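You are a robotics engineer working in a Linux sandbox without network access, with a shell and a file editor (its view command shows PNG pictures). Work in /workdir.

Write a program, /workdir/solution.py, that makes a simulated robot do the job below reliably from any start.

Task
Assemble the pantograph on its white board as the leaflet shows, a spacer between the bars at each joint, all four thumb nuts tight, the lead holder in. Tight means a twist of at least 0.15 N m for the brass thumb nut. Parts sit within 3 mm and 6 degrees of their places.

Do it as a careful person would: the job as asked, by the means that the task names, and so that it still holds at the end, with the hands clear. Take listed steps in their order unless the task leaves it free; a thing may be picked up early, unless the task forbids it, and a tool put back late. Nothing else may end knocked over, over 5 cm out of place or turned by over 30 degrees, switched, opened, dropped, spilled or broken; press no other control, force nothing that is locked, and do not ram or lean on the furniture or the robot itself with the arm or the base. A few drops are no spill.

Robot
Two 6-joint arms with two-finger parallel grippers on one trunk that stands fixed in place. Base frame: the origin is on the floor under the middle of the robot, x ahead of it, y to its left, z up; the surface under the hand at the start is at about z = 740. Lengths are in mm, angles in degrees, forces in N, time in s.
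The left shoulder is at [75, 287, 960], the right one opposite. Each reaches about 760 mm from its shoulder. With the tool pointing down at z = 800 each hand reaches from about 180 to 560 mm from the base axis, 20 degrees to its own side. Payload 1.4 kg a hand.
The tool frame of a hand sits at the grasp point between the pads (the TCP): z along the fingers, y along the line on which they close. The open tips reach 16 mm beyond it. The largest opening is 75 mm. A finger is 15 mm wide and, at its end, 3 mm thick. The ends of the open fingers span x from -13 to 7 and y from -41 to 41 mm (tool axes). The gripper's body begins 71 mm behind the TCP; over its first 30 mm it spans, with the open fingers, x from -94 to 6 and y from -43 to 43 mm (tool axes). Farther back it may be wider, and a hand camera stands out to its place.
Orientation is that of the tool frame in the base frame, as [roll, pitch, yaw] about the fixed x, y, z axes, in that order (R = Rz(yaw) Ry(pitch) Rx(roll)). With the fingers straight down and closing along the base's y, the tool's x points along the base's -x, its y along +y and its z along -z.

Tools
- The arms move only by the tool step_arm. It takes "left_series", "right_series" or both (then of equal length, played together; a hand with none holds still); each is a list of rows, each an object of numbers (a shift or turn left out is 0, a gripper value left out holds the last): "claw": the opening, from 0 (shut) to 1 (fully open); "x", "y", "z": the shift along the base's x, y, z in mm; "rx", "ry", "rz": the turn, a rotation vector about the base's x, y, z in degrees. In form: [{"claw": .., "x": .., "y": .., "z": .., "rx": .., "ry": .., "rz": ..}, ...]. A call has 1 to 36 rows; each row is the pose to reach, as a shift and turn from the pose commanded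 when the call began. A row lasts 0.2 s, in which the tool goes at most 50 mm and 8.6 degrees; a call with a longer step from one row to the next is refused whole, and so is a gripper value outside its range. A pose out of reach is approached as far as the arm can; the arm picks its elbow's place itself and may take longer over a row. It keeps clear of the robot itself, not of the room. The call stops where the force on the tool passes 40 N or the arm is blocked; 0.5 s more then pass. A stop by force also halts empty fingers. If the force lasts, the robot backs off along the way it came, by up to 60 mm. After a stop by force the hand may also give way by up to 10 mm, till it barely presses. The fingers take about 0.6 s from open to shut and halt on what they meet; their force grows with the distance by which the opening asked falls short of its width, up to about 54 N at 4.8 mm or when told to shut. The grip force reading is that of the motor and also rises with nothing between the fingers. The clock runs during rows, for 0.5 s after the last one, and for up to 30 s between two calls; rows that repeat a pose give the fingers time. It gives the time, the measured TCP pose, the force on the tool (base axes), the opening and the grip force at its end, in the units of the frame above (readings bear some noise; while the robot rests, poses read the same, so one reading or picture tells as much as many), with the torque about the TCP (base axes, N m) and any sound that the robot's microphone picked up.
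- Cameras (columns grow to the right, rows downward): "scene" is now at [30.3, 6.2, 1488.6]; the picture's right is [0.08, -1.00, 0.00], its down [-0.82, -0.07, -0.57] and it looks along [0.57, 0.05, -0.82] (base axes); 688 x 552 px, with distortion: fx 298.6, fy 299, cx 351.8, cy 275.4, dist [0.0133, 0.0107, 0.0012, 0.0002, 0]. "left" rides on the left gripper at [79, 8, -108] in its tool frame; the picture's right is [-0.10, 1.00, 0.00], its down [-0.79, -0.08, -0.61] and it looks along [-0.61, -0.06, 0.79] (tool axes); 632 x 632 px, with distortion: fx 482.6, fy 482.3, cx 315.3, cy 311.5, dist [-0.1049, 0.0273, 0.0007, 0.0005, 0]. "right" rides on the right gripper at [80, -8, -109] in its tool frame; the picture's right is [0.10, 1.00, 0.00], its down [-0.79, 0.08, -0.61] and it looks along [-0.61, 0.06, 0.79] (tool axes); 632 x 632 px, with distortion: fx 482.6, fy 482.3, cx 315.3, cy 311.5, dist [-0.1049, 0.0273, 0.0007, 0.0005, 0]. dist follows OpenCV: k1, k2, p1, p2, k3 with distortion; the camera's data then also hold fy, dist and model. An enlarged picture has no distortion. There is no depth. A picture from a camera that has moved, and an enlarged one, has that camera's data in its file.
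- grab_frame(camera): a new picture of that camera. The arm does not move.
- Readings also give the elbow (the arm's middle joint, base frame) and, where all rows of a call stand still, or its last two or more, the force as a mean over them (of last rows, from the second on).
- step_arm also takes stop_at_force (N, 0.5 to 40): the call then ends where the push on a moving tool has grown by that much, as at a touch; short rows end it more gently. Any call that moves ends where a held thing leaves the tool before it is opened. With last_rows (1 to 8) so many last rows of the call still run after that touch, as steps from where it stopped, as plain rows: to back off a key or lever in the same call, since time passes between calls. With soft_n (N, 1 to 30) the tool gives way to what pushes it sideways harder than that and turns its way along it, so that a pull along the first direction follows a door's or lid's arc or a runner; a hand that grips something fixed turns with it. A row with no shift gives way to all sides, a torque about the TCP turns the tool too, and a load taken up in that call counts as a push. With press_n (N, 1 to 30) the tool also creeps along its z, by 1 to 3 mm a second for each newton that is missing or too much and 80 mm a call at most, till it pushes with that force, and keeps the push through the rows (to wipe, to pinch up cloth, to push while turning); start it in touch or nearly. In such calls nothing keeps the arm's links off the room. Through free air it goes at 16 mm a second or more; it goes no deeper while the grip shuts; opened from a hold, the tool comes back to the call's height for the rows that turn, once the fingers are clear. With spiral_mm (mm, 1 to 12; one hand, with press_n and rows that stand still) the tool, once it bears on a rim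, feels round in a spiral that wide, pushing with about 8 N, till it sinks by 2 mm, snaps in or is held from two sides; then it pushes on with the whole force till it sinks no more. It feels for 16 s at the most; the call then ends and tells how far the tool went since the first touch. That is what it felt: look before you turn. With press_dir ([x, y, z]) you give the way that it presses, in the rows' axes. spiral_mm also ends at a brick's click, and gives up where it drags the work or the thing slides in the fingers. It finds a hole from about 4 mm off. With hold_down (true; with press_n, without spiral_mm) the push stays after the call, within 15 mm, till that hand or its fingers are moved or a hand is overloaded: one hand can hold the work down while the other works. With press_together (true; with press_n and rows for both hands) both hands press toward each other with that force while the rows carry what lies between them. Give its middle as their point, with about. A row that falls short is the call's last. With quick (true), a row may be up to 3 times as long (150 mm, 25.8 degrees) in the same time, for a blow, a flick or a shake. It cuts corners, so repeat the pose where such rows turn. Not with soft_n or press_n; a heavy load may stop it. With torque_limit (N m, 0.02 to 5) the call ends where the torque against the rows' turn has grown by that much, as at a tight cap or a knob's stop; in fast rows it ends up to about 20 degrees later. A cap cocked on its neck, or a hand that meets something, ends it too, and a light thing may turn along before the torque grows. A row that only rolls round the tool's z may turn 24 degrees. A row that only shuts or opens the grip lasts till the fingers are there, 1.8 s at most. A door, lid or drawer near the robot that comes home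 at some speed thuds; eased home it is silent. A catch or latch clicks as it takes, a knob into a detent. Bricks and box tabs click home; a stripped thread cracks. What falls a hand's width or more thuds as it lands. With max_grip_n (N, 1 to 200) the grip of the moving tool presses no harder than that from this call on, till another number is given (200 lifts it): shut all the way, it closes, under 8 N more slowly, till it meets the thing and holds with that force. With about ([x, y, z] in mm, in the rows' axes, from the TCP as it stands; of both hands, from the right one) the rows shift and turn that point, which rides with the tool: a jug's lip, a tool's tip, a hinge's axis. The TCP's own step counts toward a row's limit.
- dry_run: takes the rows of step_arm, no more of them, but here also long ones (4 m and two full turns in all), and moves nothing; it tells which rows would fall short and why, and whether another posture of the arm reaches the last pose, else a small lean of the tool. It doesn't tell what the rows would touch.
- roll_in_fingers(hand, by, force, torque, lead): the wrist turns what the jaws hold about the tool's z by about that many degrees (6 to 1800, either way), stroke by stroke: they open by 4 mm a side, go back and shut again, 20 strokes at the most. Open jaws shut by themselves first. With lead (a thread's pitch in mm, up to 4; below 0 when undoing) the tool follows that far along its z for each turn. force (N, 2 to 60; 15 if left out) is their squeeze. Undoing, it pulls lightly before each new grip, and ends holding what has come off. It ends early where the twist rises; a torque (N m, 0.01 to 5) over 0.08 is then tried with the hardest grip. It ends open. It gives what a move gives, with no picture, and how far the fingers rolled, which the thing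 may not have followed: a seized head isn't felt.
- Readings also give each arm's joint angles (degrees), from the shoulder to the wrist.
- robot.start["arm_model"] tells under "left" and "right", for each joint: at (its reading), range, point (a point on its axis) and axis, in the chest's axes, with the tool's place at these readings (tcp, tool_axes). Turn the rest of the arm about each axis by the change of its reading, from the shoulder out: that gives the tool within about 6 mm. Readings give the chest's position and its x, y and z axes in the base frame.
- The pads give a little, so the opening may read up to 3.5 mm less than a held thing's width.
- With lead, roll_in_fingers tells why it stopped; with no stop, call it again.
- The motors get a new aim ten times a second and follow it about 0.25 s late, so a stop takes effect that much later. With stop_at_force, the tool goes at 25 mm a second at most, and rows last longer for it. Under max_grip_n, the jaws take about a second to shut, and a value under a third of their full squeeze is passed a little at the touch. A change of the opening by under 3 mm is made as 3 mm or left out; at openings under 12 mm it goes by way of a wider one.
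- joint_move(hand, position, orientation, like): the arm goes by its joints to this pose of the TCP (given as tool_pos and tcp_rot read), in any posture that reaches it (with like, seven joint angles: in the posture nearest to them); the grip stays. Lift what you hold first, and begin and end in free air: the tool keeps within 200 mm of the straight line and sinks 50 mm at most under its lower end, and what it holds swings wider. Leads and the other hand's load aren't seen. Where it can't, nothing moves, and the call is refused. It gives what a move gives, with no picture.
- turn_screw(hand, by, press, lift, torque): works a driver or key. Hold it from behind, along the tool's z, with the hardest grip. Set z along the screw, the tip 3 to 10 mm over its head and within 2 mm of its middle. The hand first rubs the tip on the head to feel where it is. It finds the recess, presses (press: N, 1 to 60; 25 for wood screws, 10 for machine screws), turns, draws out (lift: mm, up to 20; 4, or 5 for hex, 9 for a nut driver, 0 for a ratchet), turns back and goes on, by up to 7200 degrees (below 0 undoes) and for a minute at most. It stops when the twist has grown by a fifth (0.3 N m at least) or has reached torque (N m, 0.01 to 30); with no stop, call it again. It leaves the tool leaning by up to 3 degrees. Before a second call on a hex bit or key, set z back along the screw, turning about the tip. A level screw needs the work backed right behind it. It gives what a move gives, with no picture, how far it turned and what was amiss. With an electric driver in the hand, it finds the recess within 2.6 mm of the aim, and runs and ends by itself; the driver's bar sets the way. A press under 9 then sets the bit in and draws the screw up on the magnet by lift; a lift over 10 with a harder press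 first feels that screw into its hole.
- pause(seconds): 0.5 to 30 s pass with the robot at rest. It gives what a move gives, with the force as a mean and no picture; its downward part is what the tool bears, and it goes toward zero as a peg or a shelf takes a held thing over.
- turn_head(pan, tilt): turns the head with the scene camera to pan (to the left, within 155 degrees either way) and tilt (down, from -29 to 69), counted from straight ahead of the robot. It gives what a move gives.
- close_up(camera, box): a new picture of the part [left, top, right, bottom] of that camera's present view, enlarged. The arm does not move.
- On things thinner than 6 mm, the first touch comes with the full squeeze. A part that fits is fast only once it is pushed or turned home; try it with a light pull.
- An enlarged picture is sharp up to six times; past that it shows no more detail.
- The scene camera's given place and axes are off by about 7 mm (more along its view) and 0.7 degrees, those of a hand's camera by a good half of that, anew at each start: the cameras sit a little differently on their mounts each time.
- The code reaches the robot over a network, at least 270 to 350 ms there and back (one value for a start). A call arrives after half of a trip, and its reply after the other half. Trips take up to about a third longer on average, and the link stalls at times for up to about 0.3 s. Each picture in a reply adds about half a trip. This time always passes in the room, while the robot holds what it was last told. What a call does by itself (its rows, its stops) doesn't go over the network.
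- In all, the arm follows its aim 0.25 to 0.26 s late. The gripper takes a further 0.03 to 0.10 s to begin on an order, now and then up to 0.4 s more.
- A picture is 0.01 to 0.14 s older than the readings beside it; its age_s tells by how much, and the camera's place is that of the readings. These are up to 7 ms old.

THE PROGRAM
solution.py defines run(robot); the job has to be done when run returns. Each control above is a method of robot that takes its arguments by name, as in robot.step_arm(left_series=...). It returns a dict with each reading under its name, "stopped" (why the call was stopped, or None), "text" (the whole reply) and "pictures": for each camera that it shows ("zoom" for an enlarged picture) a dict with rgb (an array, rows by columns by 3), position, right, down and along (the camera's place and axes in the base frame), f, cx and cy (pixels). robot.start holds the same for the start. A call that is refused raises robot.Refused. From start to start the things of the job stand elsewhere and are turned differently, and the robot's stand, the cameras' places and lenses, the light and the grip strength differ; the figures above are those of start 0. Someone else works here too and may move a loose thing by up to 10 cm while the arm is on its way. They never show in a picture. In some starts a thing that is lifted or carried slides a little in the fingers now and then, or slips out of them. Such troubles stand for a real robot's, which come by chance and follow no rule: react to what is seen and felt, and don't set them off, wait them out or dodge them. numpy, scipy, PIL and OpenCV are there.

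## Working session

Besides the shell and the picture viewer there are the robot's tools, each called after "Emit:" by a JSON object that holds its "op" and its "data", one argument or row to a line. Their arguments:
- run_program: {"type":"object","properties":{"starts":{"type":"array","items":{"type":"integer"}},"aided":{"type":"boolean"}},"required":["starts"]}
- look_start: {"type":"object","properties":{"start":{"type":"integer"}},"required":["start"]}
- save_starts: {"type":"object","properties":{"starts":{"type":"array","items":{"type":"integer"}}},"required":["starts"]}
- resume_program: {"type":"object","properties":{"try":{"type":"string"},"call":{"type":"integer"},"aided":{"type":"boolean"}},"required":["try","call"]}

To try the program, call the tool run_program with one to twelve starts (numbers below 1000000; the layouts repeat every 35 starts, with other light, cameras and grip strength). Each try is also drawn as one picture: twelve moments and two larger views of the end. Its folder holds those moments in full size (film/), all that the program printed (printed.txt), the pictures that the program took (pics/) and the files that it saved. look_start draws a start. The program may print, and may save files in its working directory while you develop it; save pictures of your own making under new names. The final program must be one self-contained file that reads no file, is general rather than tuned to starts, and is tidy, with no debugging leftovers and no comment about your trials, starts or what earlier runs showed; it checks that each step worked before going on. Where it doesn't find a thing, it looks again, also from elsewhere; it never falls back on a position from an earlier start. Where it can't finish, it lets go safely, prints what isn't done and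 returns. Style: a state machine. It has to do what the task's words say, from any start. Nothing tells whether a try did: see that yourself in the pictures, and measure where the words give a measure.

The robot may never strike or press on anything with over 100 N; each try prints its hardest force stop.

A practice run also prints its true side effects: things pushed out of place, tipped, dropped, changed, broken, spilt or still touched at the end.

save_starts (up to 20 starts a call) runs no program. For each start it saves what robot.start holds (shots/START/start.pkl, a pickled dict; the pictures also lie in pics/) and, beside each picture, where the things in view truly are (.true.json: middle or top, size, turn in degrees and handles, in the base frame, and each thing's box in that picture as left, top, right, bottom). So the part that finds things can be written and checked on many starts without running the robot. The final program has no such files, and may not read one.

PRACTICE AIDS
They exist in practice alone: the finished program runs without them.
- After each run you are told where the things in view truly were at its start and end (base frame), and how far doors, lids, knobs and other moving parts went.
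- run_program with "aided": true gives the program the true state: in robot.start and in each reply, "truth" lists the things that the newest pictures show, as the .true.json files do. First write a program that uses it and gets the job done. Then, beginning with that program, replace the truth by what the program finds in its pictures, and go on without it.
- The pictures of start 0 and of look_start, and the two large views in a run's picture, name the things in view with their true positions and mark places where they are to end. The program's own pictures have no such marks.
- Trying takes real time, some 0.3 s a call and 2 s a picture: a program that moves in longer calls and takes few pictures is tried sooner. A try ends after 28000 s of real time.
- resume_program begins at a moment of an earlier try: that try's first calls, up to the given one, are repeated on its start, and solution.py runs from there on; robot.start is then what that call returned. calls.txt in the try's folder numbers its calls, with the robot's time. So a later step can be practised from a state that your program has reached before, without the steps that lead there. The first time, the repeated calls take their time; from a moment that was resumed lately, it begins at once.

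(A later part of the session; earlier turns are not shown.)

View /tmp/m1.png

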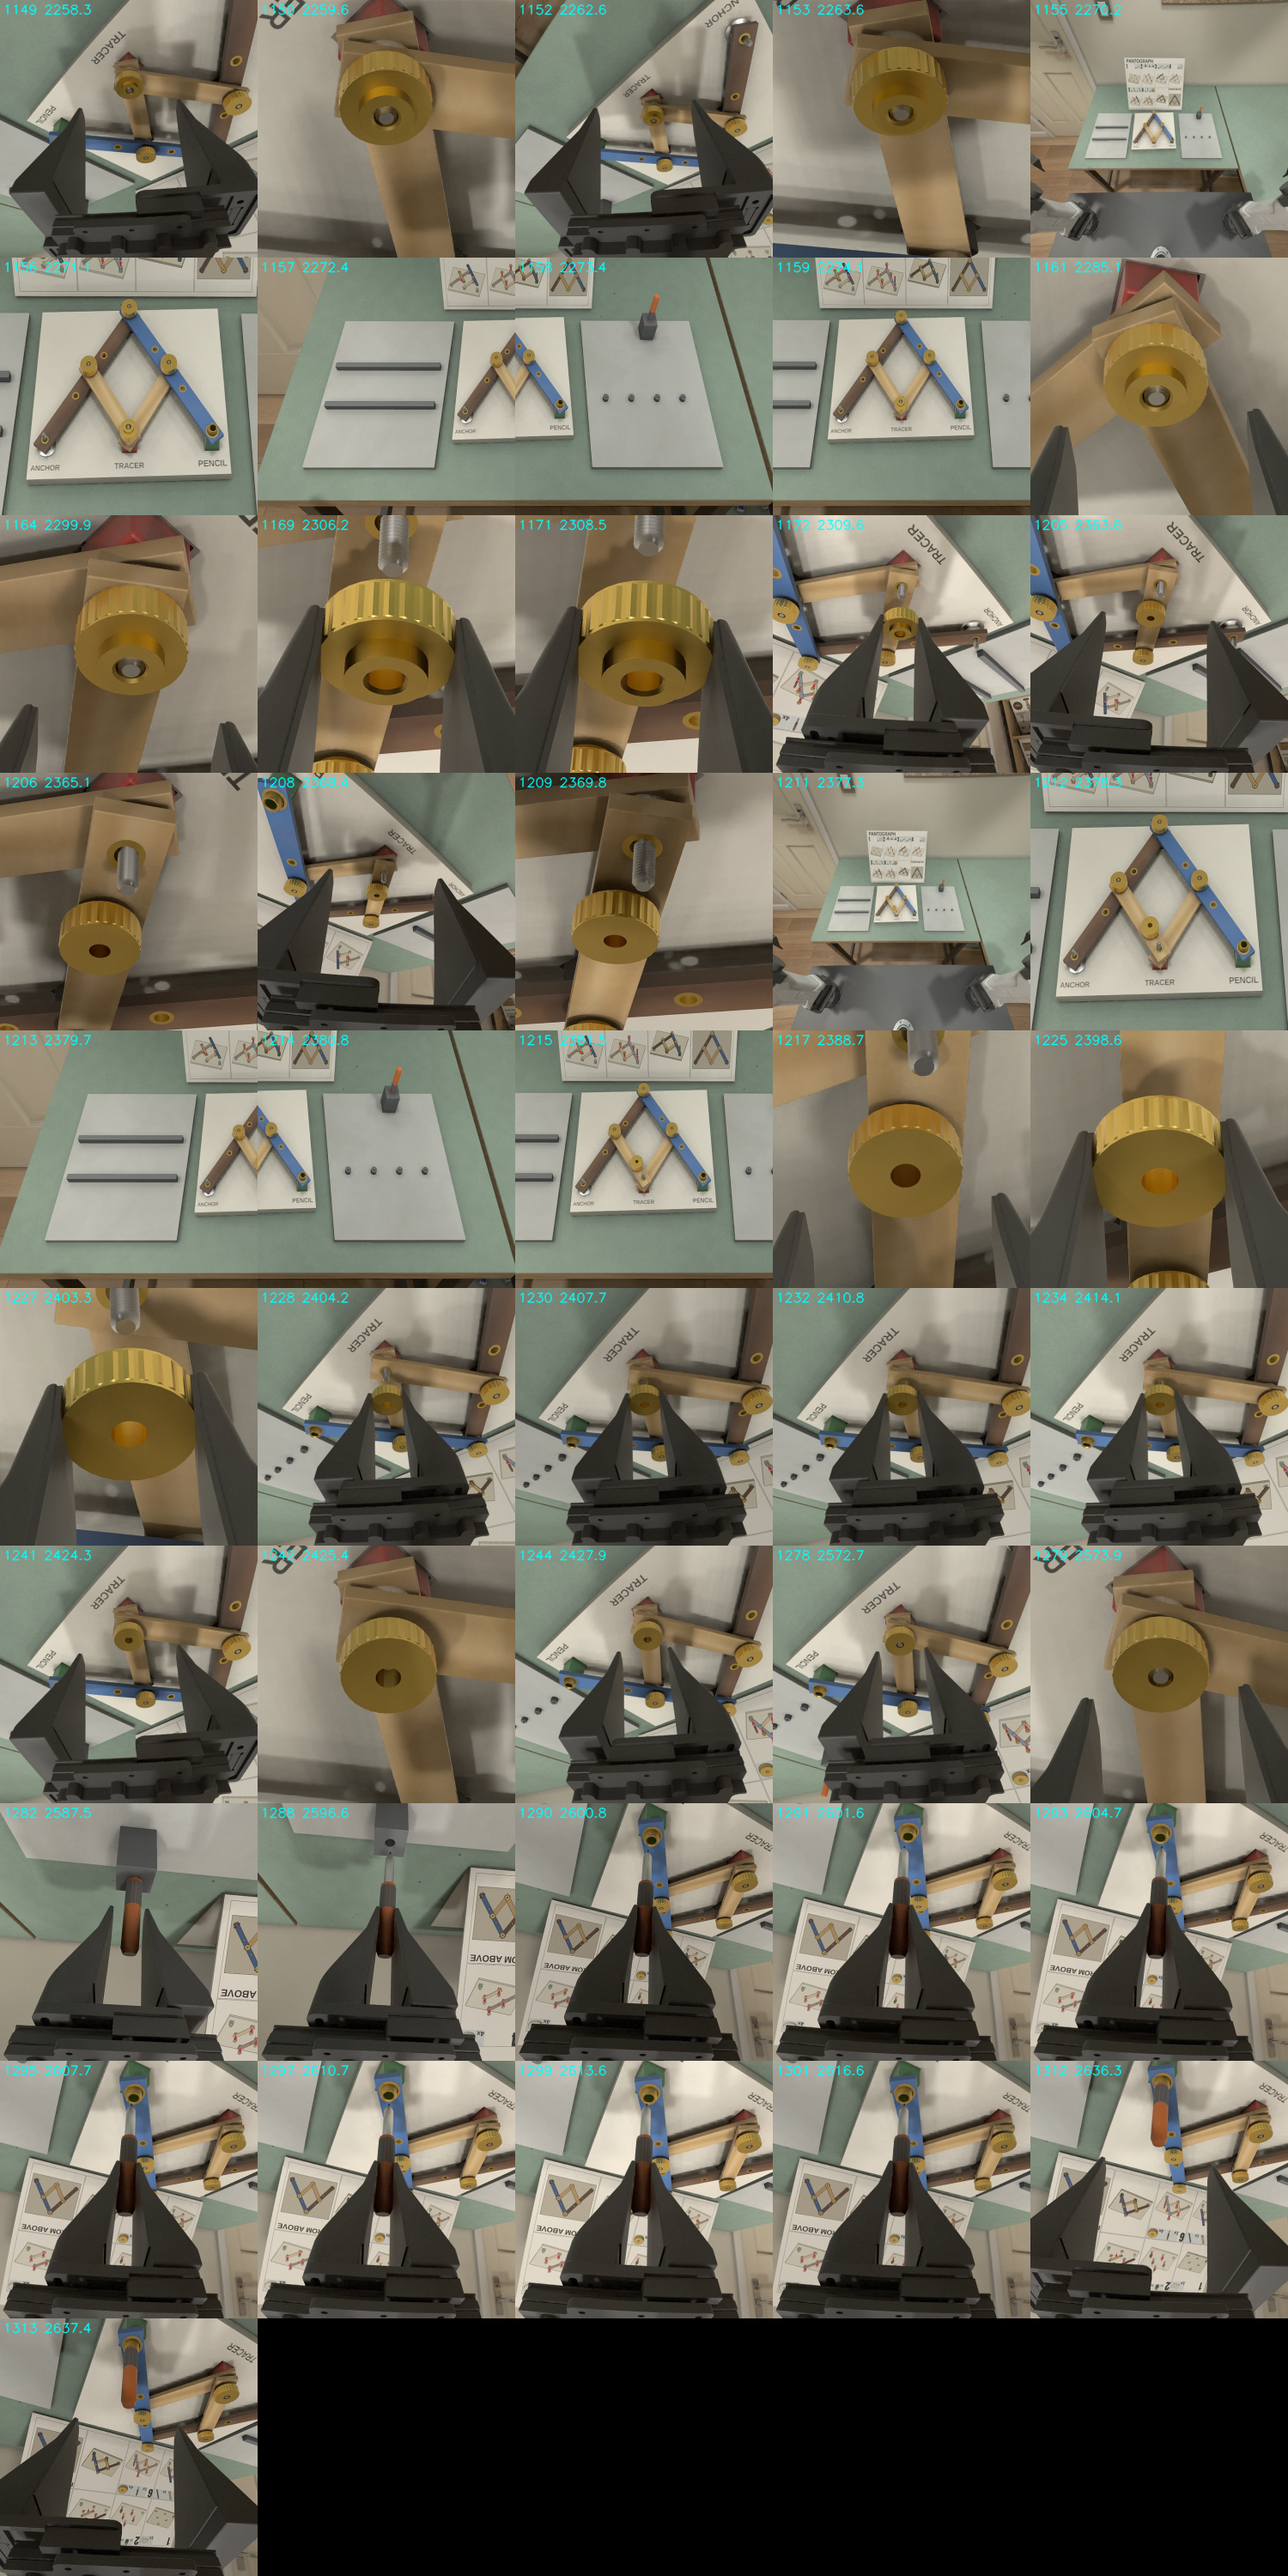

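```bash
cd /workdir; cat src/scene.py
```

```text
# ---------------------------------------------------------------- the scene

class Trouble(Exception):
    """A step did not work out; the program looks at the scene anew."""


@dataclass(eq=False)
class Part:
    """A part at its last known pose (None if that is unknown); once mounted at a goal, it rides with the board."""
    kind: Kind
    pose: np.ndarray = None
    goal: Goal = None
    failures: int = 0
    turned: float = 0.0
    tight: bool = False

    @property
    def body(self):
        return Body(self.kind.shape, self.pose, floor=BOARD_TOP if self.goal else -np.inf)

    @property
    def centre(self):
        return apply(self.pose, self.kind.centre)

    def fits(self, seen):
        """Whether a pose in which it is seen, if any, is as good as its own."""
        if seen is None:
            return False
        miss = apply(seen, self.kind.ends) - apply(self.pose, self.kind.ends)
        return norm(miss[:, :2]).max() < 3.5 and np.abs(miss[:, 2]).max() < 3.0 and tilt(seen) < 6


class Scene:
    """What is known of the things on the table."""

    FOUND, SURE = 0.55, 0.66

    def __init__(self, robot):
        self.robot, self.parts = robot, [Part(goal.kind) for goal in GOALS]
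        self.board, self.mats, self.leaflet, self.front = None, {}, None, 0.0
        self.correction, self.greys, self.doubted = pose(), {}, []

    def fixtures(self):
        if self.board is None:
            return []
        return [Body(shape, T) for shape, T in {BOARD: self.board, LEAFLET: self.leaflet, **self.mats}.items()]

    def known(self, without=None):
        return [part for part in self.parts if part.pose is not None and part is not without]

    def bodies(self, without=None):
        """All that is known and may hide something."""
        return self.fixtures() + [part.body for part in self.known(without)]

    def assembly(self):
        return [Body(BOARD, self.board)] + [part.body for part in self.parts if part.goal]

    def ground(self, things=(), level=TABLE):
        plates = [Body(SLAB, self.board), *(Body(MAT, T) for T in self.mats.values())] if self.mats else []
        return Relief([PLATFORM, *plates, *self.fixtures(), *things], level)

    def relief(self, without=None):
        return self.ground([part.body for part in self.known(without)])

    def skyline(self):
        """The relief to travel over: nowhere lower than a part that may stand there unknown."""
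        return self.ground([part.body for part in self.known()], MAT_TOP + 42 if self.mats else 900.0)

    def loose(self, kind):
        return [part for part in self.parts if part.kind is kind and not part.goal]

    def is_bare(self, part):
        return not hidden(part.centre[None], part.centre + 100 * EZ, self.bodies(part))[0]

    def missing(self):
        return [part for part in self.parts if part.pose is None]

    def move_board(self, seen):
        for part in self.parts:
            if part.goal:
                part.pose = levelled(seen) @ inv(self.board) @ part.pose
        self.board = levelled(seen)

    # Looking from the head.

    def overview(self, lens=None, point=None, span=None):
        view = take_picture(self.robot, "scene", lens, point, span)
        view.camera = self.correction @ view.camera
        return view

    def find_board(self, wide):
        """Finds the board. At first its known height and level also correct the pose of the head's camera."""
        first = self.board is None
        guess, reach = (flat(500, 90, BOARD_TOP), 234) if first else (self.board, 120)
        fit = align([(wide, [Body(BOARD, guess)])], guess, [300, 300, 10 if first else 0.1, 0.01, 0.01, 30],
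                    grid((reach, 6), (reach, 6), 0, 0, 0, (21, 3)), 1.5, 6, reaches=(4, 3, 2, 2))
        guess = fit.motion @ guess
        close = self.overview(wide, guess[:3, 3], 400)
        mounted = [] if first else moved(self.assembly()[1:], guess @ inv(self.board))
        sigma = [9, 9, 9, 1, 1, 2] if first else [9, 9, 0.1, 0.01, 0.01, 2]
        fit = align([(close, [Body(BOARD, guess), *mounted])], guess, sigma, grid((6, 2), (6, 2), 0, 0, 0, (2, 1)))
        log("board", fit.support, fit.count, fit.vector)  # DEV
        if fit.support < 0.4:
            raise Trouble("the board is not to be seen")
        seen = fit.motion @ guess
        if first:
            self.correction = levelled(seen) @ inv(seen)
            wide.camera = self.correction @ wide.camera
        return levelled(seen)

    def find_mat(self, wide, board, fittings, side):
        """The pose of the mat on one side of the board, and an enlarged view of that side."""
        guess = flat(board[0, 3], board[1, 3] + 305 * side, MAT_TOP)
        bodies = [Body(MAT, guess), Body(fittings, guess)]
        for yaw in (6, 36):
            rough = align([(wide, bodies)], guess, [300, 300, 0.1, 0.01, 0.01, 20],
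                          grid((160, 5), (150, 5), 0, 0, 0, (yaw, 3)), 1.2, 4, reaches=(4, 3, 2, 2)).motion
            close = self.overview(wide, (rough @ guess)[:3, 3], 560)
            fit = align([(close, moved(bodies, rough))], rough @ guess, [5, 5, 0.1, 0.01, 0.01, 2],
                        grid((6, 2), (6, 2), 0, 0, 0, (2, 1)))
            log("mat", fit.support, fit.count, fit.vector)  # DEV
            if fit.support > 0.4:
                return fit.motion @ rough @ guess, close
        raise Trouble("a mat is not to be seen")

    def find_leaflet(self, wide, mats):
        x, y, _ = np.mean([T[:3, 3] for T in mats.values()], 0)
        guess = flat(x + 185, y, TABLE)
        fit = align([(wide, [Body(LEAFLET, guess)])], guess, [50, 90, 1, 0.01, 1, 3],
                    grid((60, 4), (140, 4), 0, 0, 0, 0), 1.2, 3, reaches=(4, 3, 2, 2))
        return fit.motion @ guess if fit.support > 0.6 else guess

    def find_front(self, wide, mats):
        """Where the table begins: the nearest line before the mats that still has the colour beside them."""
        xs = min(T[0, 3] for T in mats.values()) - 168 - np.arange(0, 150, 2.0)
        ys = np.linspace(*(T[1, 3] for T in mats.values()), 40)
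        level = np.log(sample(wide.rgb, wide.project(stack(xs[:, None], ys, TABLE))) + 8.0)
        tint = np.median(level - level.mean(-1, keepdims=True), 1)
        return xs[np.argmax(np.append(norm(tint - tint[0])[1:], 1.0) > 0.06)]

    def survey(self):
        """Finds the fixtures and all loose parts that the head's camera shows."""
        wide = self.overview()
        board = self.find_board(wide)
        (rack, left), (stands, right) = self.find_mat(wide, board, RACK, 1), self.find_mat(wide, board, STANDS, -1)
        mats = {RACK: rack, STANDS: stands}
        self.move_board(board)
        self.mats, self.leaflet, self.front = mats, self.find_leaflet(wide, mats), self.find_front(wide, mats)
        views = [left, self.overview(wide, stack((rack[0, 3] + stands[0, 3]) / 2, board[1, 3], MAT_TOP), 560), right]
        self.note_grey("scene", right)
        for part in self.parts:
            if part.goal in STEPS[0] and self.is_bare(part):
                merit, seen = self.match(views, part, 12)
                if merit < self.FOUND - 0.1 or norm(difference(seen, part.pose)) > 3.0:
                    part.goal = part.pose = None
        for kind in KINDS:
            least = self.FOUND if kind.long else self.SURE
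            parts = [part for part in self.loose(kind) if part.pose is None or self.match(views, part)[0] < least]
            earlier = [part.pose for part in parts if part.pose is not None]
            for part in parts:
                part.pose = None
            self.discover(views, "scene", kind)
            for T in earlier:
                free = [part for part in parts if part.pose is None]
                if free and not self.overlaps(kind, T):
                    free[0].pose = T
        for view in [wide] + views:  # DEV
            overlay(view, self.bodies(), name=f"s{id(view) % 97}")  # DEV

    def note_grey(self, camera, view):
        """Learns the mats' grey in a camera from a view that shows enough of them."""
        points = np.concatenate([apply(T, grid((140, 10), (120, 10), 0)) for T in self.mats.values()])
        points = points[view.shows(points)]
        points = points[~hidden(points, view.eye, [*self.bodies(), *view.covers])]
        if len(points) > 100:
            self.greys[camera] = np.percentile(sample(view.rgb, view.project(points)), 65, axis=0)

    # Finding parts.

    def match(self, views, part, reach=4):
        """How well, and in what pose, the head's views show a part within some pixels of where it is thought to be."""
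        matchers = [Matcher(view, self.greys["scene"], part.kind, part.centre, 1.8, self.bodies(part))
                    for view in views if view.shows(part.centre)]
        results = [matcher.best(part.pose, grid((reach, 1), (reach, 1))) for matcher in matchers]
        log("  merit", part.kind.name, bool(part.goal), [(round(float(m), 2), round(float(norm(difference(T, part.pose))), 1)) for m, T in results])  # DEV
        return max(results, key=lambda result: result[0], default=(0.0, part.pose))

    def discover(self, views, camera, kind):
        """Looks for the parts of a kind whose place is unknown."""
        wanted = [part for part in self.loose(kind) if part.pose is None]
        if not wanted or camera not in self.greys:
            return
        grey, relief, found = self.greys[camera], self.relief(), []
        if kind is HOLDER:
            home = self.mats[STANDS] @ HOLDER_IN_STAND
            matchers = (Matcher(view, grey, kind, apply(home, kind.centre), 1.8, self.bodies()) for view in views)
            found = [matcher.best(home, grid((4, 1), (4, 1))) for matcher in matchers]
        proposals = sorted((p for view in views for p in self.proposals(view, grey, kind)), key=lambda p: -p[0])
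        tried = []
        for _, view, point in proposals:
            enough = sum(merit > self.SURE for merit, _ in found) >= len(wanted)
            if enough or len(tried) > len(wanted) + 5:
                break
            if all(norm(point - other) > 14 for other in tried):
                tried.append(point)
                found.append(self.recognise(view, grey, kind, point, relief))
        for merit, T in sorted(found, key=lambda f: -f[0]):
            if T is not None:  # DEV
                log("  seen", kind.name, merit, apply(T, kind.centre), tilt(T), heading(T[:3, 2 if tilt(T) > 10 else 0]), self.overlaps(kind, T))  # DEV
            is_likely = merit > self.FOUND and not self.doubts(kind, T) if camera == "scene" else merit > self.SURE
            if wanted and is_likely and not self.overlaps(kind, T):
                wanted.pop().pose = T

    def doubts(self, kind, T):
        """Whether a hand has looked in vain for such a part in that pose."""
        return any(body.shape is kind.shape and norm((body.pose - T)[:3, 3]) < 6 and abs(tilt(body.pose) - tilt(T)) < 12
                   for body in self.doubted)

    def overlaps(self, kind, T):
        """Whether a part at that pose would lie within something that is known, or be a mere piece of a known bar."""
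        bars = [part.body for part in self.known() if part.kind.long and kind.long]
        if hidden(apply(raised(T, -20), kind.shape.skin), T[:3, 3] + 1000 * EZ, bars).mean() > 0.65:
            return True
        points = apply(T, kind.centre + 0.8 * (kind.core - kind.centre))
        inside = [solid.depth(apply(inv(body.pose), points)) < 1.0
                  for body in self.bodies() for solid in body.shape.solids]
        twins = [part for part in self.parts if part.kind is kind and part.pose is not None]
        return np.any(inside, 0).mean() > 0.5 or any(norm(part.centre - apply(T, kind.centre)) < 14 for part in twins)

    def proposals(self, view, grey, kind):
        """Points where a patch of the kind's colour and size, or a round rim of its size, stands out."""
        ys = [T[1, 3] for T in self.mats.values()]
        plane = stack(np.arange(self.front - 10, self.leaflet[0, 3] + 90, 2.0)[:, None],
                      np.arange(min(ys) - 260, max(ys) + 230, 2.0), 752.0)
        alike = [part.body for part in self.parts if part.kind is kind and part.pose is not None]
        alike += self.fixtures() if kind is BLACK else [Body(LEAFLET, self.leaflet)]
        shown = view.shows(plane, 12)
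        shown[shown] = ~hidden(plane[shown], view.eye, [Body(b.shape, b.pose, 1.5) for b in [*alike, *view.covers]])
        rgb = sample(cv2.GaussianBlur(view.rgb, (0, 0), 0.7), view.project(plane))
        likeness, (length, width) = kind.likeness(rgb, grey) * shown, kind.size[:2]
        offsets = stack(*np.ogrid[-length / 2 - 14:length / 2 + 15:2, -length / 2 - 14:length / 2 + 15:2])
        response = np.zeros(shown.shape, np.float32)
        for yaw in range(0, 180, 4 if length > width else 180):
            outside = (np.abs(offsets @ turn(2, yaw)[:2, :2]) - [length / 2, width / 2]).max(-1)
            inner, outer = outside < 0, (outside > 5) & (outside < 12)
            response = np.maximum(response, cv2.filter2D(likeness, -1, inner / inner.sum() - outer / outer.sum()))
        if kind is SPACER:
            products = gradient_products(np.log(rgb.astype(np.float32) + 40), 0.6)
            rim = turn(2, np.arange(0, 360, 15))[:, :2, 0]
            rims = [np.roll(edge_strength(products, way[::-1]), np.round(-5 * way).astype(int), (0, 1)) for way in rim]
            response = np.maximum(response, 1.5 * np.mean(rims, 0) * shown)
        peaks = (response == cv2.dilate(response, np.ones((9, 9)))) & (response > 0.15)
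        return [(value, view, point) for value, point in zip(response[peaks], plane[peaks])]

    def recognise(self, view, grey, kind, point, relief):
        """The merit and the pose of the best match near a point, in any attitude in which the kind may rest."""
        covers, results = self.bodies(), []
        lying = settled(kind, pose(kind.level[:1], point - kind.level[0] @ kind.centre), view.eye, relief, 3.0)[0]
        rough, exact = (Matcher(view, grey, kind, apply(lying, kind.centre), scale, covers)
                        for scale in (1.3, np.clip(view.scale(point), 1.8, 3.5)))
        for R, sigma, doubt in ((kind.level, [6, 6, 0.5, 0.5, 0.5, 8], 0.0), (kind.leaning, [6, 6, 1, 8, 8, 8], 0.025)):
            if len(R) == 0 or any(merit > 0.82 for merit, _ in results):
                break
            poses = settled(kind, pose(R, point - R @ kind.centre), view.eye, relief, 3.0)
            trials = [rough.best(T, grid((12, 1.5), (12, 1.5))) for T in poses]
            for _, T in sorted(trials, key=lambda trial: -trial[0])[:4]:
                for reaches in ((5, 4, 3), (3, 2, 2)):
                    T = settled(kind, T[None], view.eye, relief, 0.5)[0]
                    T = fit_edges([(exact.view, [Body(kind.shape, T)])], pose(p=apply(T, kind.centre)), sigma,
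                                  reaches=reaches, covers=covers).motion @ T
                results.append((exact.best(T)[0] - doubt, T))
        return max(results, key=lambda result: result[0] - 0.075 * (tilt(result[1]) > 10))


def levelled(board):
    return flat(*board[:2, 3], BOARD_TOP, heading(board[:3, 0]))


def settled(kind, poses, eye, relief, step):
    """Slides each pose along its line of sight to the lowest place at which the part is clear of the relief."""
    rays = apply(poses, kind.centre) - eye
    lifts = TABLE - apply(poses, kind.shape.skin)[..., 2].min(1) + np.arange(0, 60, step)[:, None]
    trials = shifted(poses, lifts[..., None] * rays / rays[:, 2:])
    free = relief.clearance(trials, kind.shape.skin[::math.ceil(step)], -3 if kind.long else 0) > -0.4
    return trials[free.argmax(0), np.arange(len(poses))]


class Matcher:
    """Rates poses of a part in a cropped view: edges where it has them, its colour within and not around."""

    def __init__(self, whole, grey, kind, point, scale, covers):
        self.view = view = whole.crop(point, kind.span + 30, scale)
        self.kind = kind
        steps = (np.arange(view.size[0]) - view.centre[0]) / view.focal[0]
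        rays = apply(pose(view.camera[:3, :3]), stack(steps[None], steps[:, None], 1.0).reshape(-1, 3))
        points = view.eye + rays * (norm(point - view.eye) - kind.size[1] / 2)
        clear = (view.shows(points, 0) & ~hidden(points, view.eye, [*covers, *view.covers])).reshape(view.size)
        self.layers = np.dstack([gradient_products(view.tone, 1.1), clear]).astype(np.float32)
        self.likeness = np.where(clear, kind.likeness(view.rgb, grey), 0.4).astype(np.float32)

    def best(self, T, offsets=np.zeros((1, 2))):
        """The best merit under shifts by some pixels, and the pose so shifted."""
        view, offsets, spacing = self.view, offsets[:, None], max(3.5, self.kind.span / 25)
        points, tangents, outward = visible_edges(view, [Body(self.kind.shape, T)], spacing=spacing)
        if len(points) < 10:
            return 0.0, T
        pixels, normals = edge_normals(view, points, tangents)
        layers = sample(self.layers, pixels + offsets)
        edges = (edge_strength(layers[..., :3], normals) * layers[..., 3]).sum(1) / (layers[..., 3].sum(1) + 12)
        rim = (points + 2.5 * outward)[norm(outward) > 0.5]
        within, around = (sample(self.likeness, view.project(p) + offsets).sum(1) / max(len(p), 1)
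                          for p in (apply(T, self.kind.core), rim))
        merits = edges + 0.35 * (within - around)
        centre = apply(T, self.kind.centre)
        pixel = view.project(centre) + offsets[merits.argmax(), 0]
        ray = view.camera[:3, :3] @ stack(*(pixel - view.centre) / view.focal, 1.0)
        return merits.max(), shifted(T, view.eye + ray * (centre - view.eye)[2] / ray[2] - centre)
```

```bash
cd /workdir; cat src/planner.py; cat src/lib.py | head -80
```

```text
# ---------------------------------------------------------------- planning

STROKE_STEP = 4.0


def effort(arm, tools, widths, relief, lift=40.0, slack=0.0):
    """How awkward each tool pose is for an arm that opens and shuts on a width there; infinite where it can't.

    The arm has to reach the pose and a lift above it. The fingertips may lie a slack too deep,
    and the other margins shrink with it.
    """
    lean, roll = 180 - tilt(tools), np.abs(tools[..., 2, 1])
    cost = 0.7 * (lean / 45) ** 2 + ((lean - 44).clip(0) / 10) ** 2 + (roll / 0.3) ** 2
    widths = np.broadcast_to(widths, lean.shape)
    able = (lean < 58) & (roll < 0.62 + 0.06 * slack) & (norm(tools[..., :3, 3] - ARM_BASE[arm.hand]) < 750)
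    for height in (0.0, lift):
        margin = arm.margin(raised(tools[able], height))
        cost[able] += (0.15 if height else 1.0) * (3 * np.exp(-margin.clip(0) / 7) + 40 * np.exp(-margin.clip(0) / 3))
        able[able] = margin > (0 if height else 3) - slack / 3
    for width in np.unique(widths[able]):
        wrist, body, tips = gripper_points(width + PLAY)
        both = np.r_[tips[0], gripper_points(width)[2][0]]
        for (points, reach), least, give in (((both, 1), 0.0, slack), (body, 2.5, slack / 3), (wrist, 5.0, slack / 3)):
            chosen = able & (widths == width)
            room = relief.clearance(tools[chosen], points, reach) - least
            cost[chosen] += 1.5 * np.exp(-room.clip(-1) / 3) if least else -0.8 * room.clip(-slack, 0)
            able[chosen] = room > -give
        chosen = able & (widths == width)
        cost[chosen] += 1.5 * (relief.clearance(tools[chosen], both, 4) < -slack)
    return np.where(able, cost, np.inf)


def resting_places(scene, part, count):
    """Up to that many poses in which a part lies level and safe, spread evenly over the free surfaces."""
    kind, mats = part.kind, np.array([T[:2, 3] for T in scene.mats.values()])
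    low = np.array([scene.front + 25, mats[:, 1].min() - 120, 0, 0])
    high = np.array([scene.leaflet[0, 3] - 30, mats[:, 1].max() + 120, 360, len(kind.rests)])
    x, y, yaw, rest = (low + (high - low) * Halton(4, scramble=False).random(12 * count)).T
    R = turn(2, yaw) @ kind.rests[rest.astype(int)]
    poses, skin = pose(R, stack(x, y, 0) - R @ kind.centre), kind.shape.skin[::3]
    ground, others = scene.ground(), Relief([other.body for other in scene.known(part)], 0.0)
    poses = raised(poses, -ground.clearance(poses, skin, 5))
    base = apply(poses, kind.centre + grid(*((half, half / 3) for half in np.minimum(kind.reach, 30) + 4)))
    nearest, _, level = apply(poses, skin).min(1).T
    safe = (ground.height(base).min(1) > level - 0.2) & (level < BOARD_TOP + 0.1) & (nearest > scene.front + 12)
    return poses[safe & (others.clearance(poses, skin, 10) > 0)][:count]


class Route:
    """The cheapest way to take a part to its goal, if need be by laying it down to change the grasp or the arm.

    A daring route may begin with the fingers askew or against what the part lies on. Each failure
    with the part shuffles the costs of its grasps a little more, so that other ones get tried.
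    """

    RELAY, GOOD = 4.0, 10.0

    def __init__(self, scene, arms, part, goal, daring):
        self.scene, self.arms, self.part, self.goal = scene, arms, part, goal
        self.skews, self.slack = ((0, 8, -8, 16, -16, 24, -24), 3.0) if daring else ((0,), 0.0)
        self.relief, self.grasps = scene.relief(part), part.kind.grasps
        self.places = self.releases = np.zeros((0, 4, 4))
        self.onward, self.searches = np.zeros(0), [250, 1000, 3000]
        whims = np.random.default_rng(part.failures).random((len(arms), len(self.grasps)))
        self.extra = 0.4 * min(part.failures, 4) * whims + [grasp.cost / 2 for grasp in self.grasps]
        self.holding = 1.5 * self.efforts(self.seats()).min(0)

    def seats(self):
        """The poses in which the part may be let go at its goal."""
        turns = self.part.kind.turns
        return self.scene.board @ self.goal.seat @ flat(0, 0, self.goal.drop, np.arange(turns) * 360 / turns)

    def efforts(self, poses, skew=0.0, slack=0.0):
        """The effort by pose of the part, arm and grasp."""
        tools, widths = np.array([grasp.tool for grasp in self.grasps]), [grasp.width for grasp in self.grasps]
        table = []
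        for chunk in np.array_split(poses, len(poses) // 40 + 1):
            placed = skewed(chunk[:, None] @ tools, skew) if skew else chunk[:, None] @ tools
            table.append(np.stack([effort(arm, placed, widths, self.relief, slack=slack) for arm in self.arms], 1))
        return np.concatenate(table) + self.extra + (skew / 16) ** 2

    def widen(self):
        """Takes more resting places into account."""
        places, ways = resting_places(self.scene, self.part, self.searches.pop(0)), self.part.kind.releases
        self.places, self.releases = np.tile(places, (len(ways), 1, 1)), np.concatenate([places @ T for T in ways])
        table = self.efforts(self.releases, slack=self.slack)
        for _ in range(3):
            self.onward = np.tile(self.RELAY + (table[:len(places)] + self.holding).min((1, 2)), len(ways))
            self.holding = np.minimum(self.holding, (table + self.onward[:, None, None]).min(0, initial=np.inf))

    def pick(self, search=True):
        """The cost of the way from where the part lies, and the arm and the grasp to begin it with."""
        here = np.concatenate([self.efforts(self.part.pose[None], skew, self.slack) for skew in self.skews])
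        while search and self.searches and np.isfinite(here).any():
            if (here + self.holding).min() < here.min() + self.GOOD * (4 - len(self.searches)):
                break
            self.widen()
        k, a, g = np.unravel_index((here + self.holding).argmin(), here.shape)
        return here[k, a, g] + self.holding[a, g], self.arms[a], replace(self.grasps[g], skew=self.skews[k])

    def allows(self, arm, tool, width):
        """Whether a grasp is still fair once the part's pose is known better."""
        return np.isfinite(effort(arm, tool[None], width, self.relief, slack=self.slack + 2.0)[0])

    def place(self, arm, width):
        """The pose to take the part to as the arm holds it, and its resting place unless that is its goal."""
        while True:
            seats, tool = self.seats(), inv(arm.load.pose)
            costs = np.r_[1.5 * effort(arm, seats @ tool, width, self.relief, slack=1.5),
                          effort(arm, self.releases @ tool, width, self.relief, slack=3.0) + self.onward]
            if np.isfinite(costs).any():
                return [*((seat, None) for seat in seats), *zip(self.releases, self.places)][costs.argmin()]
            if not self.searches:
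                raise Trouble("there is no place for the part as it is held")
            self.widen()


def plan_strokes(scene, arms, nut, busy):
    """The arm and the tool poses, clockwise round a nut at steps of STROKE_STEP, that turn it with most ease."""
    seated, relief, best = scene.board @ nut.goal.seat, scene.relief(nut), (0, None, None)
    holds = grasps(NUT_WIDTH, NUT.centre, [0], floor=(5.0, 7.0, 3.0)[nut.failures % 3])
    for arm, grasp in itertools.product(arms, holds):
        tools = flat(*seated[:3, 3], arm.bearing(seated[:3, 3]) + np.arange(120, -121, -STROKE_STEP)) @ grasp.tool
        costs, paces = effort(arm, tools, grasp.width, relief, lift=8.0), arm.paces(tools)
        for first, last in itertools.combinations(np.flatnonzero(np.isfinite(costs) & (arm.margin(tools) > 5)), 2):
            rows, worst = paces[first:last].sum(), costs[first:last + 1].max()
            merit = (last - first) / (1.3 * rows + 22) * (1.2 if arm is busy else 1.0) / (3 + worst)
            if merit > best[0] and last - first > 5 and rows < MOST_ROWS - 5:
                best = merit, arm, inv(seated) @ tools[first:last + 1]
    if best[1] is None:
        raise Trouble("neither arm can turn the nut")
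    return best[1:]
import os,json,glob,pickle,sys,time
from PIL import Image
sys.path.insert(0,'/workdir/dev')
from mont import mont
from layouts import layout
D='/workdir/src'
for _f in open(D+'/order.txt').read().split():
    exec(compile(open(D+'/'+_f).read(),_f,'exec'))
np.set_printoptions(suppress=True,linewidth=170,precision=2)
def loadfile(f):
    p=json.load(open(f[:-4]+'.json')); p['rgb']=np.array(Image.open(f).convert('RGB')); return p
def loadpic(run,n):
    return loadfile(glob.glob(f'/workdir/runs/{run}*/pics/{n:03d}_*.png')[0])
def draw(view,bodies,covers=(),up=1,img=None,col=(255,0,255),gamma=0.8):
    if img is None:
        img=cv2.resize(((view.rgb/255.)**gamma*255).astype(np.uint8),None,fx=up,fy=up,interpolation=cv2.INTER_CUBIC)
    if bodies:
        p=view.project(visible_edges(view,bodies,covers)[0])
        for u in (p+0.5)*up-0.5: cv2.circle(img,(int(u[0]*16),int(u[1]*16)),10,col,-1,cv2.LINE_AA,4)
    return img
SURVEYS=(0,1,3,4,5,7,9,12,13,19,25,32)
def survey_pics(s):
    return [loadfile(f) for f in sorted(glob.glob(f'/workdir/runs/008_start{s}/pics/*.png'))[-4:]]
class FakeArm:
    def __init__(s,c):
        s.c=c; s.pose=c['pose']; s.gap=c['gap']; s.hand=c['hand']; s.load=None
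    @property
    def carried(s): return Body(s.load.shape,s.pose@s.load.pose)
    def look(s,*a):
        v=View.of(loadfile(s.c['file'])); v.camera=s.c['camera']; v.covers=[Body(finger_solids(round(s.gap)),s.pose,1.0)]
        return v
def case(c):
    sc=Scene(None); sc.board=c['board']; sc.mats={globals()[k]:T for k,T in c['mats'].items()}; sc.leaflet=c['leaflet']; sc.front=c['front']; sc.greys=c['greys']
    for p,(T,g) in zip(sc.parts,c['parts']): p.pose=T; p.goal=None if g is None else GOALS[g]
    arm=FakeArm(c); part=None if c['part'] is None else sc.parts[c['part']]
    if c['load'] is not None: arm.load=Body(part.kind.shape,c['load'])
    return sc,arm,part
def cases(run): return pickle.load(open(glob.glob(f'/workdir/cases/{run}*.pkl')[0],'rb'))
def log(*a): pass
def overlay(*a,**k): pass
def versus(*a): return ''
def picmap(d):
    calls=[int(l.split()[0]) for l in open(d+'/raw.txt') if l.split()[2] in('grab_frame','close_up','turn_head')]
    files=sorted((f for f in glob.glob(d+'/pics/*.png') if not os.path.basename(f).startswith('000')),key=lambda f:int(os.path.basename(f).split('_')[0]))
    if len(calls)!=len(files): calls=[int(l.split()[0]) for l in open(d+'/raw.txt') if l.split()[2] in('grab_frame','close_up')]
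    assert len(calls)==len(files),(len(calls),len(files))
    return dict(zip(calls,files))
```

Emit:
{"op": "save_starts", "data": {
  "starts": [193,188,196,205]
}}

```text
shots/193: start.pkl, pics/000_scene.true.json, pics/000_right.true.json, pics/000_left.true.json
shots/188: start.pkl, pics/000_scene.true.json, pics/000_right.true.json, pics/000_left.true.json
shots/196: start.pkl, pics/000_scene.true.json, pics/000_right.true.json, pics/000_left.true.json
shots/205: start.pkl, pics/000_scene.true.json, pics/000_right.true.json, pics/000_left.true.json
```

```bash
cd /workdir; cat src/camera.py; sed -n '/^class Arm/,$p' src/arm.py | head -150; ls cases
```

```text
# ---------------------------------------------------------------- pictures

@dataclass(eq=False)
class View:
    """A picture with its lens, the pose of its camera and what may be in the way in it."""
    rgb: np.ndarray
    camera: np.ndarray
    focal: np.ndarray
    centre: np.ndarray
    dist: np.ndarray
    covers: tuple = ()
    source: "View" = None

    @classmethod
    def of(cls, picture):
        u, _, v = np.linalg.svd(np.column_stack([picture["right"], picture["down"], picture["along"]]))
        return cls(np.asarray(picture["rgb"]), pose(u @ v, picture["position"]),
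                   stack(picture["f"], picture.get("fy", picture["f"])), stack(picture["cx"], picture["cy"]),
                   np.asarray(picture.get("dist", np.zeros(5)), float))

    @property
    def eye(self):
        return self.camera[:3, 3]

    @property
    def size(self):
        return np.array(self.rgb.shape[1::-1])

    def tone(self):
        return np.log(cv2.GaussianBlur(self.rgb.astype(np.float32), (0, 0), 0.6) + 40.0)

    def project(self, points):
        """The pixels of points; those behind the camera come to lie far outside the picture."""
        x, y, z = np.moveaxis(apply(inv(self.camera), points), -1, 0).astype(np.float32)
        x, y = np.where(z > 30, x / np.maximum(z, 30), 9), y / np.maximum(z, 30)
        if self.dist.any():
            (k1, k2, p1, p2, _), r2 = self.dist.tolist(), np.minimum(x * x + y * y, 2.5)
            gain = 1 + (k1 + k2 * r2) * r2 + 2 * (p1 * y + p2 * x)
            x, y = x * gain + p2 * r2, y * gain + p1 * r2
        return np.stack([x * self.focal[0] + self.centre[0], y * self.focal[1] + self.centre[1]], -1)

    def scale(self, point):
        """Pixels to the millimetre at a point."""
        return self.focal[0] / max(apply(inv(self.camera), point)[2], 20.0)

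    def frames(self, pixels, border=4):
        (u, v), (width, height) = np.moveaxis(pixels, -1, 0), self.size - 1 - border
        return (u > border) & (v > border) & (u < width) & (v < height)

    def shows(self, points, border=4):
        inside = self.frames(self.project(points), border)
        return inside if self.source is None else inside & self.source.shows(points, border)

    def crop(self, point, span, scale):
        """The picture of a span round a point that a camera turned toward it would take."""
        along = unit(point - self.eye)
        right = unit(np.cross(self.camera[:3, 1], along))
        camera = pose(np.column_stack([right, np.cross(along, right), along]), self.eye)
        count, distance = int(span * scale), norm(point - self.eye)
        steps = (np.arange(count) - (count - 1) / 2) / scale
        pixels = self.project(apply(camera, stack(steps[None], steps[:, None], distance)))
        rgb = cv2.GaussianBlur(self.rgb, (0, 0), max(0.4 * self.scale(point) / scale - 0.2, 0.1))
        return View(sample(rgb, pixels), camera, np.full(2, scale * distance), np.full(2, (count - 1) / 2),
                    np.zeros(5), self.covers, self)


def sample(image, pixels):
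    """The image's values at any array of pixels."""
    listed = np.asarray(pixels, np.float32).reshape(-1, 2)
    padded = np.r_[listed, np.zeros((-len(listed) % 1024 or 1024, 2), np.float32)].reshape(-1, 1024, 2)
    values = cv2.remap(image, padded[..., 0], padded[..., 1], cv2.INTER_LINEAR, borderMode=cv2.BORDER_REPLICATE)
    return values.reshape(padded.size // 2, -1)[:len(listed)].reshape(pixels.shape[:-1] + image.shape[2:])


def take_picture(robot, camera, lens=None, point=None, span=None):
    """A new picture; given a point and the camera's whole view as lens, enlarged to a span round it."""
    if point is None:
        return View.of(robot.grab_frame(camera=camera)["pictures"][camera])
    half = np.clip(span * lens.scale(point) / lens.size[0], 1 / 6, 0.99) * lens.size / 2
    centre = np.clip(lens.project(point), half, lens.size - half)
    box = [int(round(v)) for v in (*(centre - half), *(centre + half))]
    return View.of(robot.close_up(camera=camera, box=box)["pictures"]["zoom"])


# ---------------------------------------------------------------- fitting edges

INDEPENDENT_POINTS = 30


def visible_edges(view, bodies, covers=(), spacing=4.0):
    """The bodies' edge points that the view shows, with their tangents and ways out."""
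    found = []
    for body in bodies:
        stride = int(np.clip(spacing / view.scale(body.pose[:3, 3]) / Shape.STEP, 1, 24))
        points, tangents, outward = body.shape.outline(apply(inv(body.pose), view.eye), stride)
        edges = np.stack([apply(body.pose, points), tangents @ body.pose[:3, :3].T, outward @ body.pose[:3, :3].T])
        found.append(edges[:, edges[0, :, 2] > body.floor])
    edges = np.concatenate(found, 1)
    edges = edges[:, view.shows(edges[0])]
    return edges[:, ~hidden(edges[0], view.eye, [*bodies, *covers, *view.covers])]


def edge_normals(view, points, tangents):
    pixels = view.project(points)
    return pixels, unit(view.project(points + 0.5 * tangents) - pixels)[..., ::-1] * [-1, 1]


def gradient_products(tone, blur):
    """The structure tensor of the colours, scaled so that a step reads about its height squared."""
    soft, gain = cv2.GaussianBlur(tone, (0, 0), blur), 2.5 * math.hypot(blur, 1.0) / 8
    gx, gy = cv2.Sobel(soft, cv2.CV_32F, 1, 0) * gain, cv2.Sobel(soft, cv2.CV_32F, 0, 1) * gain
    return np.dstack([(gx * gx).mean(2), (gx * gy).mean(2), (gy * gy).mean(2)])


def edge_strength(products, normals):
    """Between 0 and 1: how clearly edges with those normals run there."""
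    (xx, xy, yy), (nx, ny) = np.moveaxis(products, -1, 0), np.moveaxis(normals.astype(np.float32), -1, 0)
    across = np.maximum(xx * nx * nx + 2 * xy * nx * ny + yy * ny * ny, 0)
    height, share = np.sqrt(across), across / (xx + yy + 1e-5)
    return height / (height + 0.08) * share * share * share


def nearest_edges(view, pixels, normals, reach):
    """For each point the offset along its normal to the likeliest edge, and that edge's height."""
    steps = np.arange(-reach - 2, reach + 3.0)
    line, along = pixels[:, None] + steps[:, None] * normals[:, None], normals[:, None, ::-1] * [1, -1]
    profile = np.mean([sample(view.tone, line + k * along) for k in range(-2, 3)], 0)
    slope = np.sqrt(((profile[:, 2:] - profile[:, :-2]) ** 2).mean(2))
    before, middle, after = slope[:, :-2], slope[:, 1:-1], slope[:, 2:]
    height = middle * ((middle >= before) & (middle > after))
    best = np.arange(len(pixels)), (height / (height + 0.1) * np.exp(-0.7 * (steps[2:-2] / reach) ** 2)).argmax(1)
    shift = 0.5 * (before[best] - after[best]) / (before[best] - 2 * middle[best] + after[best] - 1e-9)
    return steps[2:-2][best[1]] + np.clip(shift, -0.5, 0.5), height[best]


@dataclass
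class Fit:
    motion: np.ndarray
    vector: np.ndarray
    covariance: np.ndarray
    support: float
    count: int


def fit_edges(shots, frame, sigma, start=np.zeros(6), reaches=(8, 6, 4, 3, 2, 2), covers=()):
    """Moves bodies together till their edges lie on those in the pictures.

    A shot is a view and the bodies in it; sigma is the expected size of the motion along and
    about the axes of the frame. The support is the share of edge points that found an edge.
    """
    vector, prior = np.array(start, float), np.diag(np.asarray(sigma, float) ** -2)
    for reach in reaches:
        motion = twist(frame, vector)
        nudges, rows = twist(frame, vector + 0.05 * np.eye(6)) @ inv(motion), []
        for view, bodies in shots:
            points, tangents, _ = visible_edges(view, moved(bodies, motion), covers)
            pixels, normals = edge_normals(view, points, tangents)
            slopes = ((view.project(apply(nudges, points)) - pixels) * normals).sum(-1) / 0.05
            rows.append(np.column_stack([*slopes, *nearest_edges(view, pixels, normals, reach)]))
        J, miss, height = np.split(np.concatenate(rows), [6, 7], 1)
        if len(J) < 10:
            return Fit(motion, vector, np.linalg.inv(prior), 0.0, len(J))
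        step, trust = np.zeros((6, 1)), min(1.0, INDEPENDENT_POINTS / len(J))
        for tolerance in np.geomspace(reach * 0.6, max(0.6, reach * 0.25), 5):
            weight = trust * height ** 2 / (height ** 2 + 0.04 ** 2) / (1 + ((miss - J @ step) / tolerance) ** 2) ** 2
            information = J.T @ (J * weight) + prior
            step = np.linalg.solve(information, J.T @ (weight * miss) - prior @ vector[:, None])
        vector = vector + step[:, 0]
    support = float(np.mean((np.abs(miss - J @ step) < 0.6 * reaches[-1]) & (height > 0.025)))
    return Fit(twist(frame, vector), vector, np.linalg.inv(information), support, len(J))


def search_edges(view, bodies, frame, vectors, blur, covers=()):
    """The edge strength that the bodies gather under trial motions; a few edge points weed out the poor ones first."""
    points, tangents, _ = visible_edges(view, bodies, covers)
    products, motions, left = gradient_products(view.tone, blur), twist(frame, vectors), np.arange(len(vectors))
    for count in (48, 200):
        scores, some = np.zeros(len(vectors)), np.linspace(0, len(points) - 1, min(len(points), count)).astype(int)
        for batch in np.array_split(left, len(left) * count // 30000 + 1) if len(points) >= 10 else ():
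            trial = apply(motions[batch], points[some])
            pixels, normals = edge_normals(view, trial, apply(pose(motions[batch, :3, :3]), tangents[some]))
            scores[batch] = (edge_strength(sample(products, pixels), normals) * view.frames(pixels)).mean(1)
        left = np.argsort(-scores)[:len(vectors) // 15 + 100]
    return scores


def align(shots, frame, sigma, vectors, blur=2.0, tries=2, covers=(), **options):
    """The best fit from the most promising of the trial motions."""
    scores = sum(search_edges(view, bodies, frame, vectors, blur, covers) for view, bodies in shots)
    steps, fits = [np.diff(np.unique(values)).min(initial=np.inf) for values in vectors.T], []
    for _ in range(min(tries, len(vectors))):
        start = vectors[scores.argmax()]
        fits.append(fit_edges(shots, frame, sigma, start, covers=covers, **options))
        scores[(np.abs(vectors - start) < 1.5 * np.array(steps)).all(1)] = -1.0
    return max(fits, key=lambda fit: fit.support)
class Arm:
    """One arm. All poses given to it and by it are true ones; it learns how they differ from its readings."""

    def __init__(self, robot, hand):
        self.robot, self.hand, self.side = robot, hand, SIDE[hand]
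        self.note(robot.start)
        self.aim, self.lens = self.read, View.of(robot.start["pictures"][hand])
        self.told_mount = self.mount = inv(self.read) @ self.lens.camera
        self.error, self.samples, self.load, self.parked = ERROR_MEAN, [], None, False

    # Its model.

    def ends(self, error):
        return twist(pose(p=ARM_BASE[self.hand]), error[:6]), twist(pose(), error[18:])

    def actual(self, q, error):
        base, tool = self.ends(error)
        return base @ forward(self.hand, q + error[6:12] + error[12:18] * gravity_loads(q)) @ tool

    def joints(self, T):
        base, tool = self.ends(self.error)
        q = bent = inverse(self.hand, inv(base) @ T @ inv(tool)) - self.error[6:12]
        for _ in range(2):
            q = bent - self.error[12:18] * gravity_loads(q)
        return q

    def margin(self, T):
        """The least that it has to spare at a pose, in degrees of a joint or millimetres of reach."""
        q = self.joints(T)
        return np.minimum(np.minimum(q - JOINT_LOW, JOINT_HIGH - q).min(-1), stretch(JOINT_LOW[2]) - stretch(q[..., 2]))

    def bearing(self, point):
        return heading(point - ARM_BASE[self.hand])

    @property
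    def pose(self):
        return self.actual(inverse(self.hand, self.read), self.error)

    @property
    def target(self):
        return self.actual(inverse(self.hand, self.aim), self.error)

    @property
    def carried(self):
        return Body(self.load.shape, self.pose @ self.load.pose)

    def learn(self, measured, covariance):
        """Adds a measurement of its present pose to the calibration and solves that anew."""
        weight = np.linalg.cholesky(np.linalg.inv(covariance + REPEATABILITY))
        self.samples.append((inverse(self.hand, self.read), measured, weight))
        q, true, weights = map(np.array, zip(*self.samples))
        prior, nudges = np.diag(ERROR_SIGMA ** -2.0), 0.01 * np.eye(len(ERROR_MEAN) + 1, len(ERROR_MEAN))
        for _ in range(3):
            trials = np.array([self.actual(q, self.error + nudge) for nudge in nudges])
            misses = np.einsum("kni,nij->knj", difference(true, trials), weights)
            misses = (misses / np.sqrt(1 + (len(q) > 4) * norm(misses[-1])[:, None] ** 2 / 30)).reshape(len(misses), -1)
            J = (misses[-1] - misses[:-1]).T / 0.01
            pull = J.T @ misses[-1] - prior @ (self.error - ERROR_MEAN)
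            self.error = self.error + np.linalg.solve(J.T @ J + prior, pull)

    # Its motions.

    def note(self, reply):
        roll, pitch, yaw = reply[self.hand + "_tcp_rot"]
        self.read = pose(turn(2, yaw) @ turn(1, pitch) @ turn(0, roll), reply[self.hand + "_tool_pos"])
        self.gap = reply[self.hand + "_finger_gap"]

    def play(self, poses, gap=None, **options):
        """Runs poses as rows, with one opening or one for each. Returns whether a torque limit ended them."""
        reads = forward(self.hand, feasible(self.joints(np.array(poses))))
        claws = [{} if g is None else {"claw": min(g / FULL_OPENING, 1.0)} for g in np.broadcast_to(gap, len(reads))]
        pending, longest = list(zip(reads, claws)), np.array([45.0, 8.3]) * (3 if options.get("quick") else 1)
        self.parked = False
        while pending:
            rows, last = [], self.aim
            while pending and len(rows) < MOST_ROWS:
                change, claw = difference(pending[0][0], last), pending[0][1]
                count = math.ceil(max(norm(change.reshape(2, 3)) / longest))
                last = displaced(last, change / count) if count > 1 else pending.pop(0)[0]
                rows.append(dict(zip(("x", "y", "z", "rx", "ry", "rz"), difference(last, self.aim).tolist()), **claw))
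            reply = self.robot.step_arm(**{self.hand + "_series": rows}, **options)
            self.note(reply)
            stopped = reply["stopped"]
            self.aim = self.read if stopped or "out of reach" in reply["text"] else last
            if stopped and "torque" in stopped:
                return True
            if stopped and "left the tool" in stopped:
                self.load = None
                raise Dropped("the part slipped out of the fingers")
            if stopped:
                raise Trouble(f"the {self.hand} arm was stopped: {stopped}")
        return False

    def follow(self, path, speed, gap=None):
        """Goes along a path at up to that many millimetres a second."""
        shifts, turns = norm(difference(path[1:], path[:-1]).reshape(-1, 2, 3)).T
        durations = np.max([shifts / (ROW_TIME * speed), turns / 7.0, self.paces(path) / 2], 0)
        self.play([*eased(path, durations), path[-1]], gap)

    def paces(self, path):
        """How many rows each step of a path takes if no joint is to turn faster than it can follow closely."""
        by_joints = (np.abs(np.diff(self.joints(path), axis=0)) / (ROW_TIME * JOINT_SPEEDS)).max(1)
        return np.maximum(by_joints, norm(difference(path[1:], path[:-1])[:, 3:]) / 8.0)

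    def move(self, T, speed=70.0):
        self.follow(displaced(self.target, np.linspace(np.zeros(6), difference(T, self.target), 9)), speed)

    def lift(self, height, speed=70.0):
        self.move(raised(self.target, height), speed)

    def grip(self, gap):
        self.play([self.target], gap)

    def relax(self):
        """Takes back a downward push, so that the hand does not drop when it lets go."""
        self.lift(max(self.pose[2, 3] - self.target[2, 3], 0.0))

    def settle(self, T, tolerance):
        """Goes to a pose and corrects its aim till it is within a tolerance of it."""
        self.move(T)
        for _ in range(3):
            miss = difference(self.pose, T)
            if norm(miss[:2]) < tolerance and -2.0 < miss[2] < 1.2:
                break
            log("   settle", miss)  # DEV
            self.play([displaced(self.target, -0.7 * np.clip(miss, -3, 3))] * 2)

    def approach(self, T):
        """Comes to a pose from above and from its left, so that friction and backlash always act alike."""
        above = raised(T, max(self.target[2, 3] - T[2, 3], 3.5))
        beside = shifted(above, turn(2, self.bearing(T[:3, 3])) @ EY * 4.0)
        descent = np.array([above, T])
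        self.play([beside, beside, above, *eased(descent, (above - T)[2:3, 3] / 12.0), T])

    def above(self, poses, relief, gap, margin=HEADROOM):
        """The poses, raised as far as it takes for the gripper and its load to clear the relief by a margin."""
        points = [points for points, _ in gripper_points(round(max(self.gap, gap or 0)))]
        points += [apply(self.load.pose, self.load.shape.skin)] if self.load else []
        return raised(poses, np.maximum(margin - relief.clearance(poses, np.concatenate(points), 20), 0))

    def travel(self, T, relief, gap=None, margin=HEADROOM):
        """Goes by its joints to a pose or above it, and higher on the way, where it follows its aim less closely."""
        path = self.actual(np.linspace(self.joints(self.target), feasible(self.joints(T)), 50), self.error)
        path[:, 2, 3] = np.linspace(path[0, 2, 3], path[-1, 2, 3], 50)
        way = np.r_[0, np.cumsum(norm(difference(path[1:], path[:-1]) * [1, 1, 0, 2, 2, 2]))]
        margins = margin + np.minimum(0.4 * np.minimum(way, way[-1] - way), 20)
        for _ in range(2):
            heights = self.above(path, relief, gap, margins)[:, 2, 3]
            path[:, 2, 3] = np.minimum(np.maximum.accumulate(heights), np.maximum.accumulate(heights[::-1])[::-1])
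            path = self.actual(feasible(self.joints(path)), self.error)
021_start23.pkl
021_start31.pkl
scenes
```

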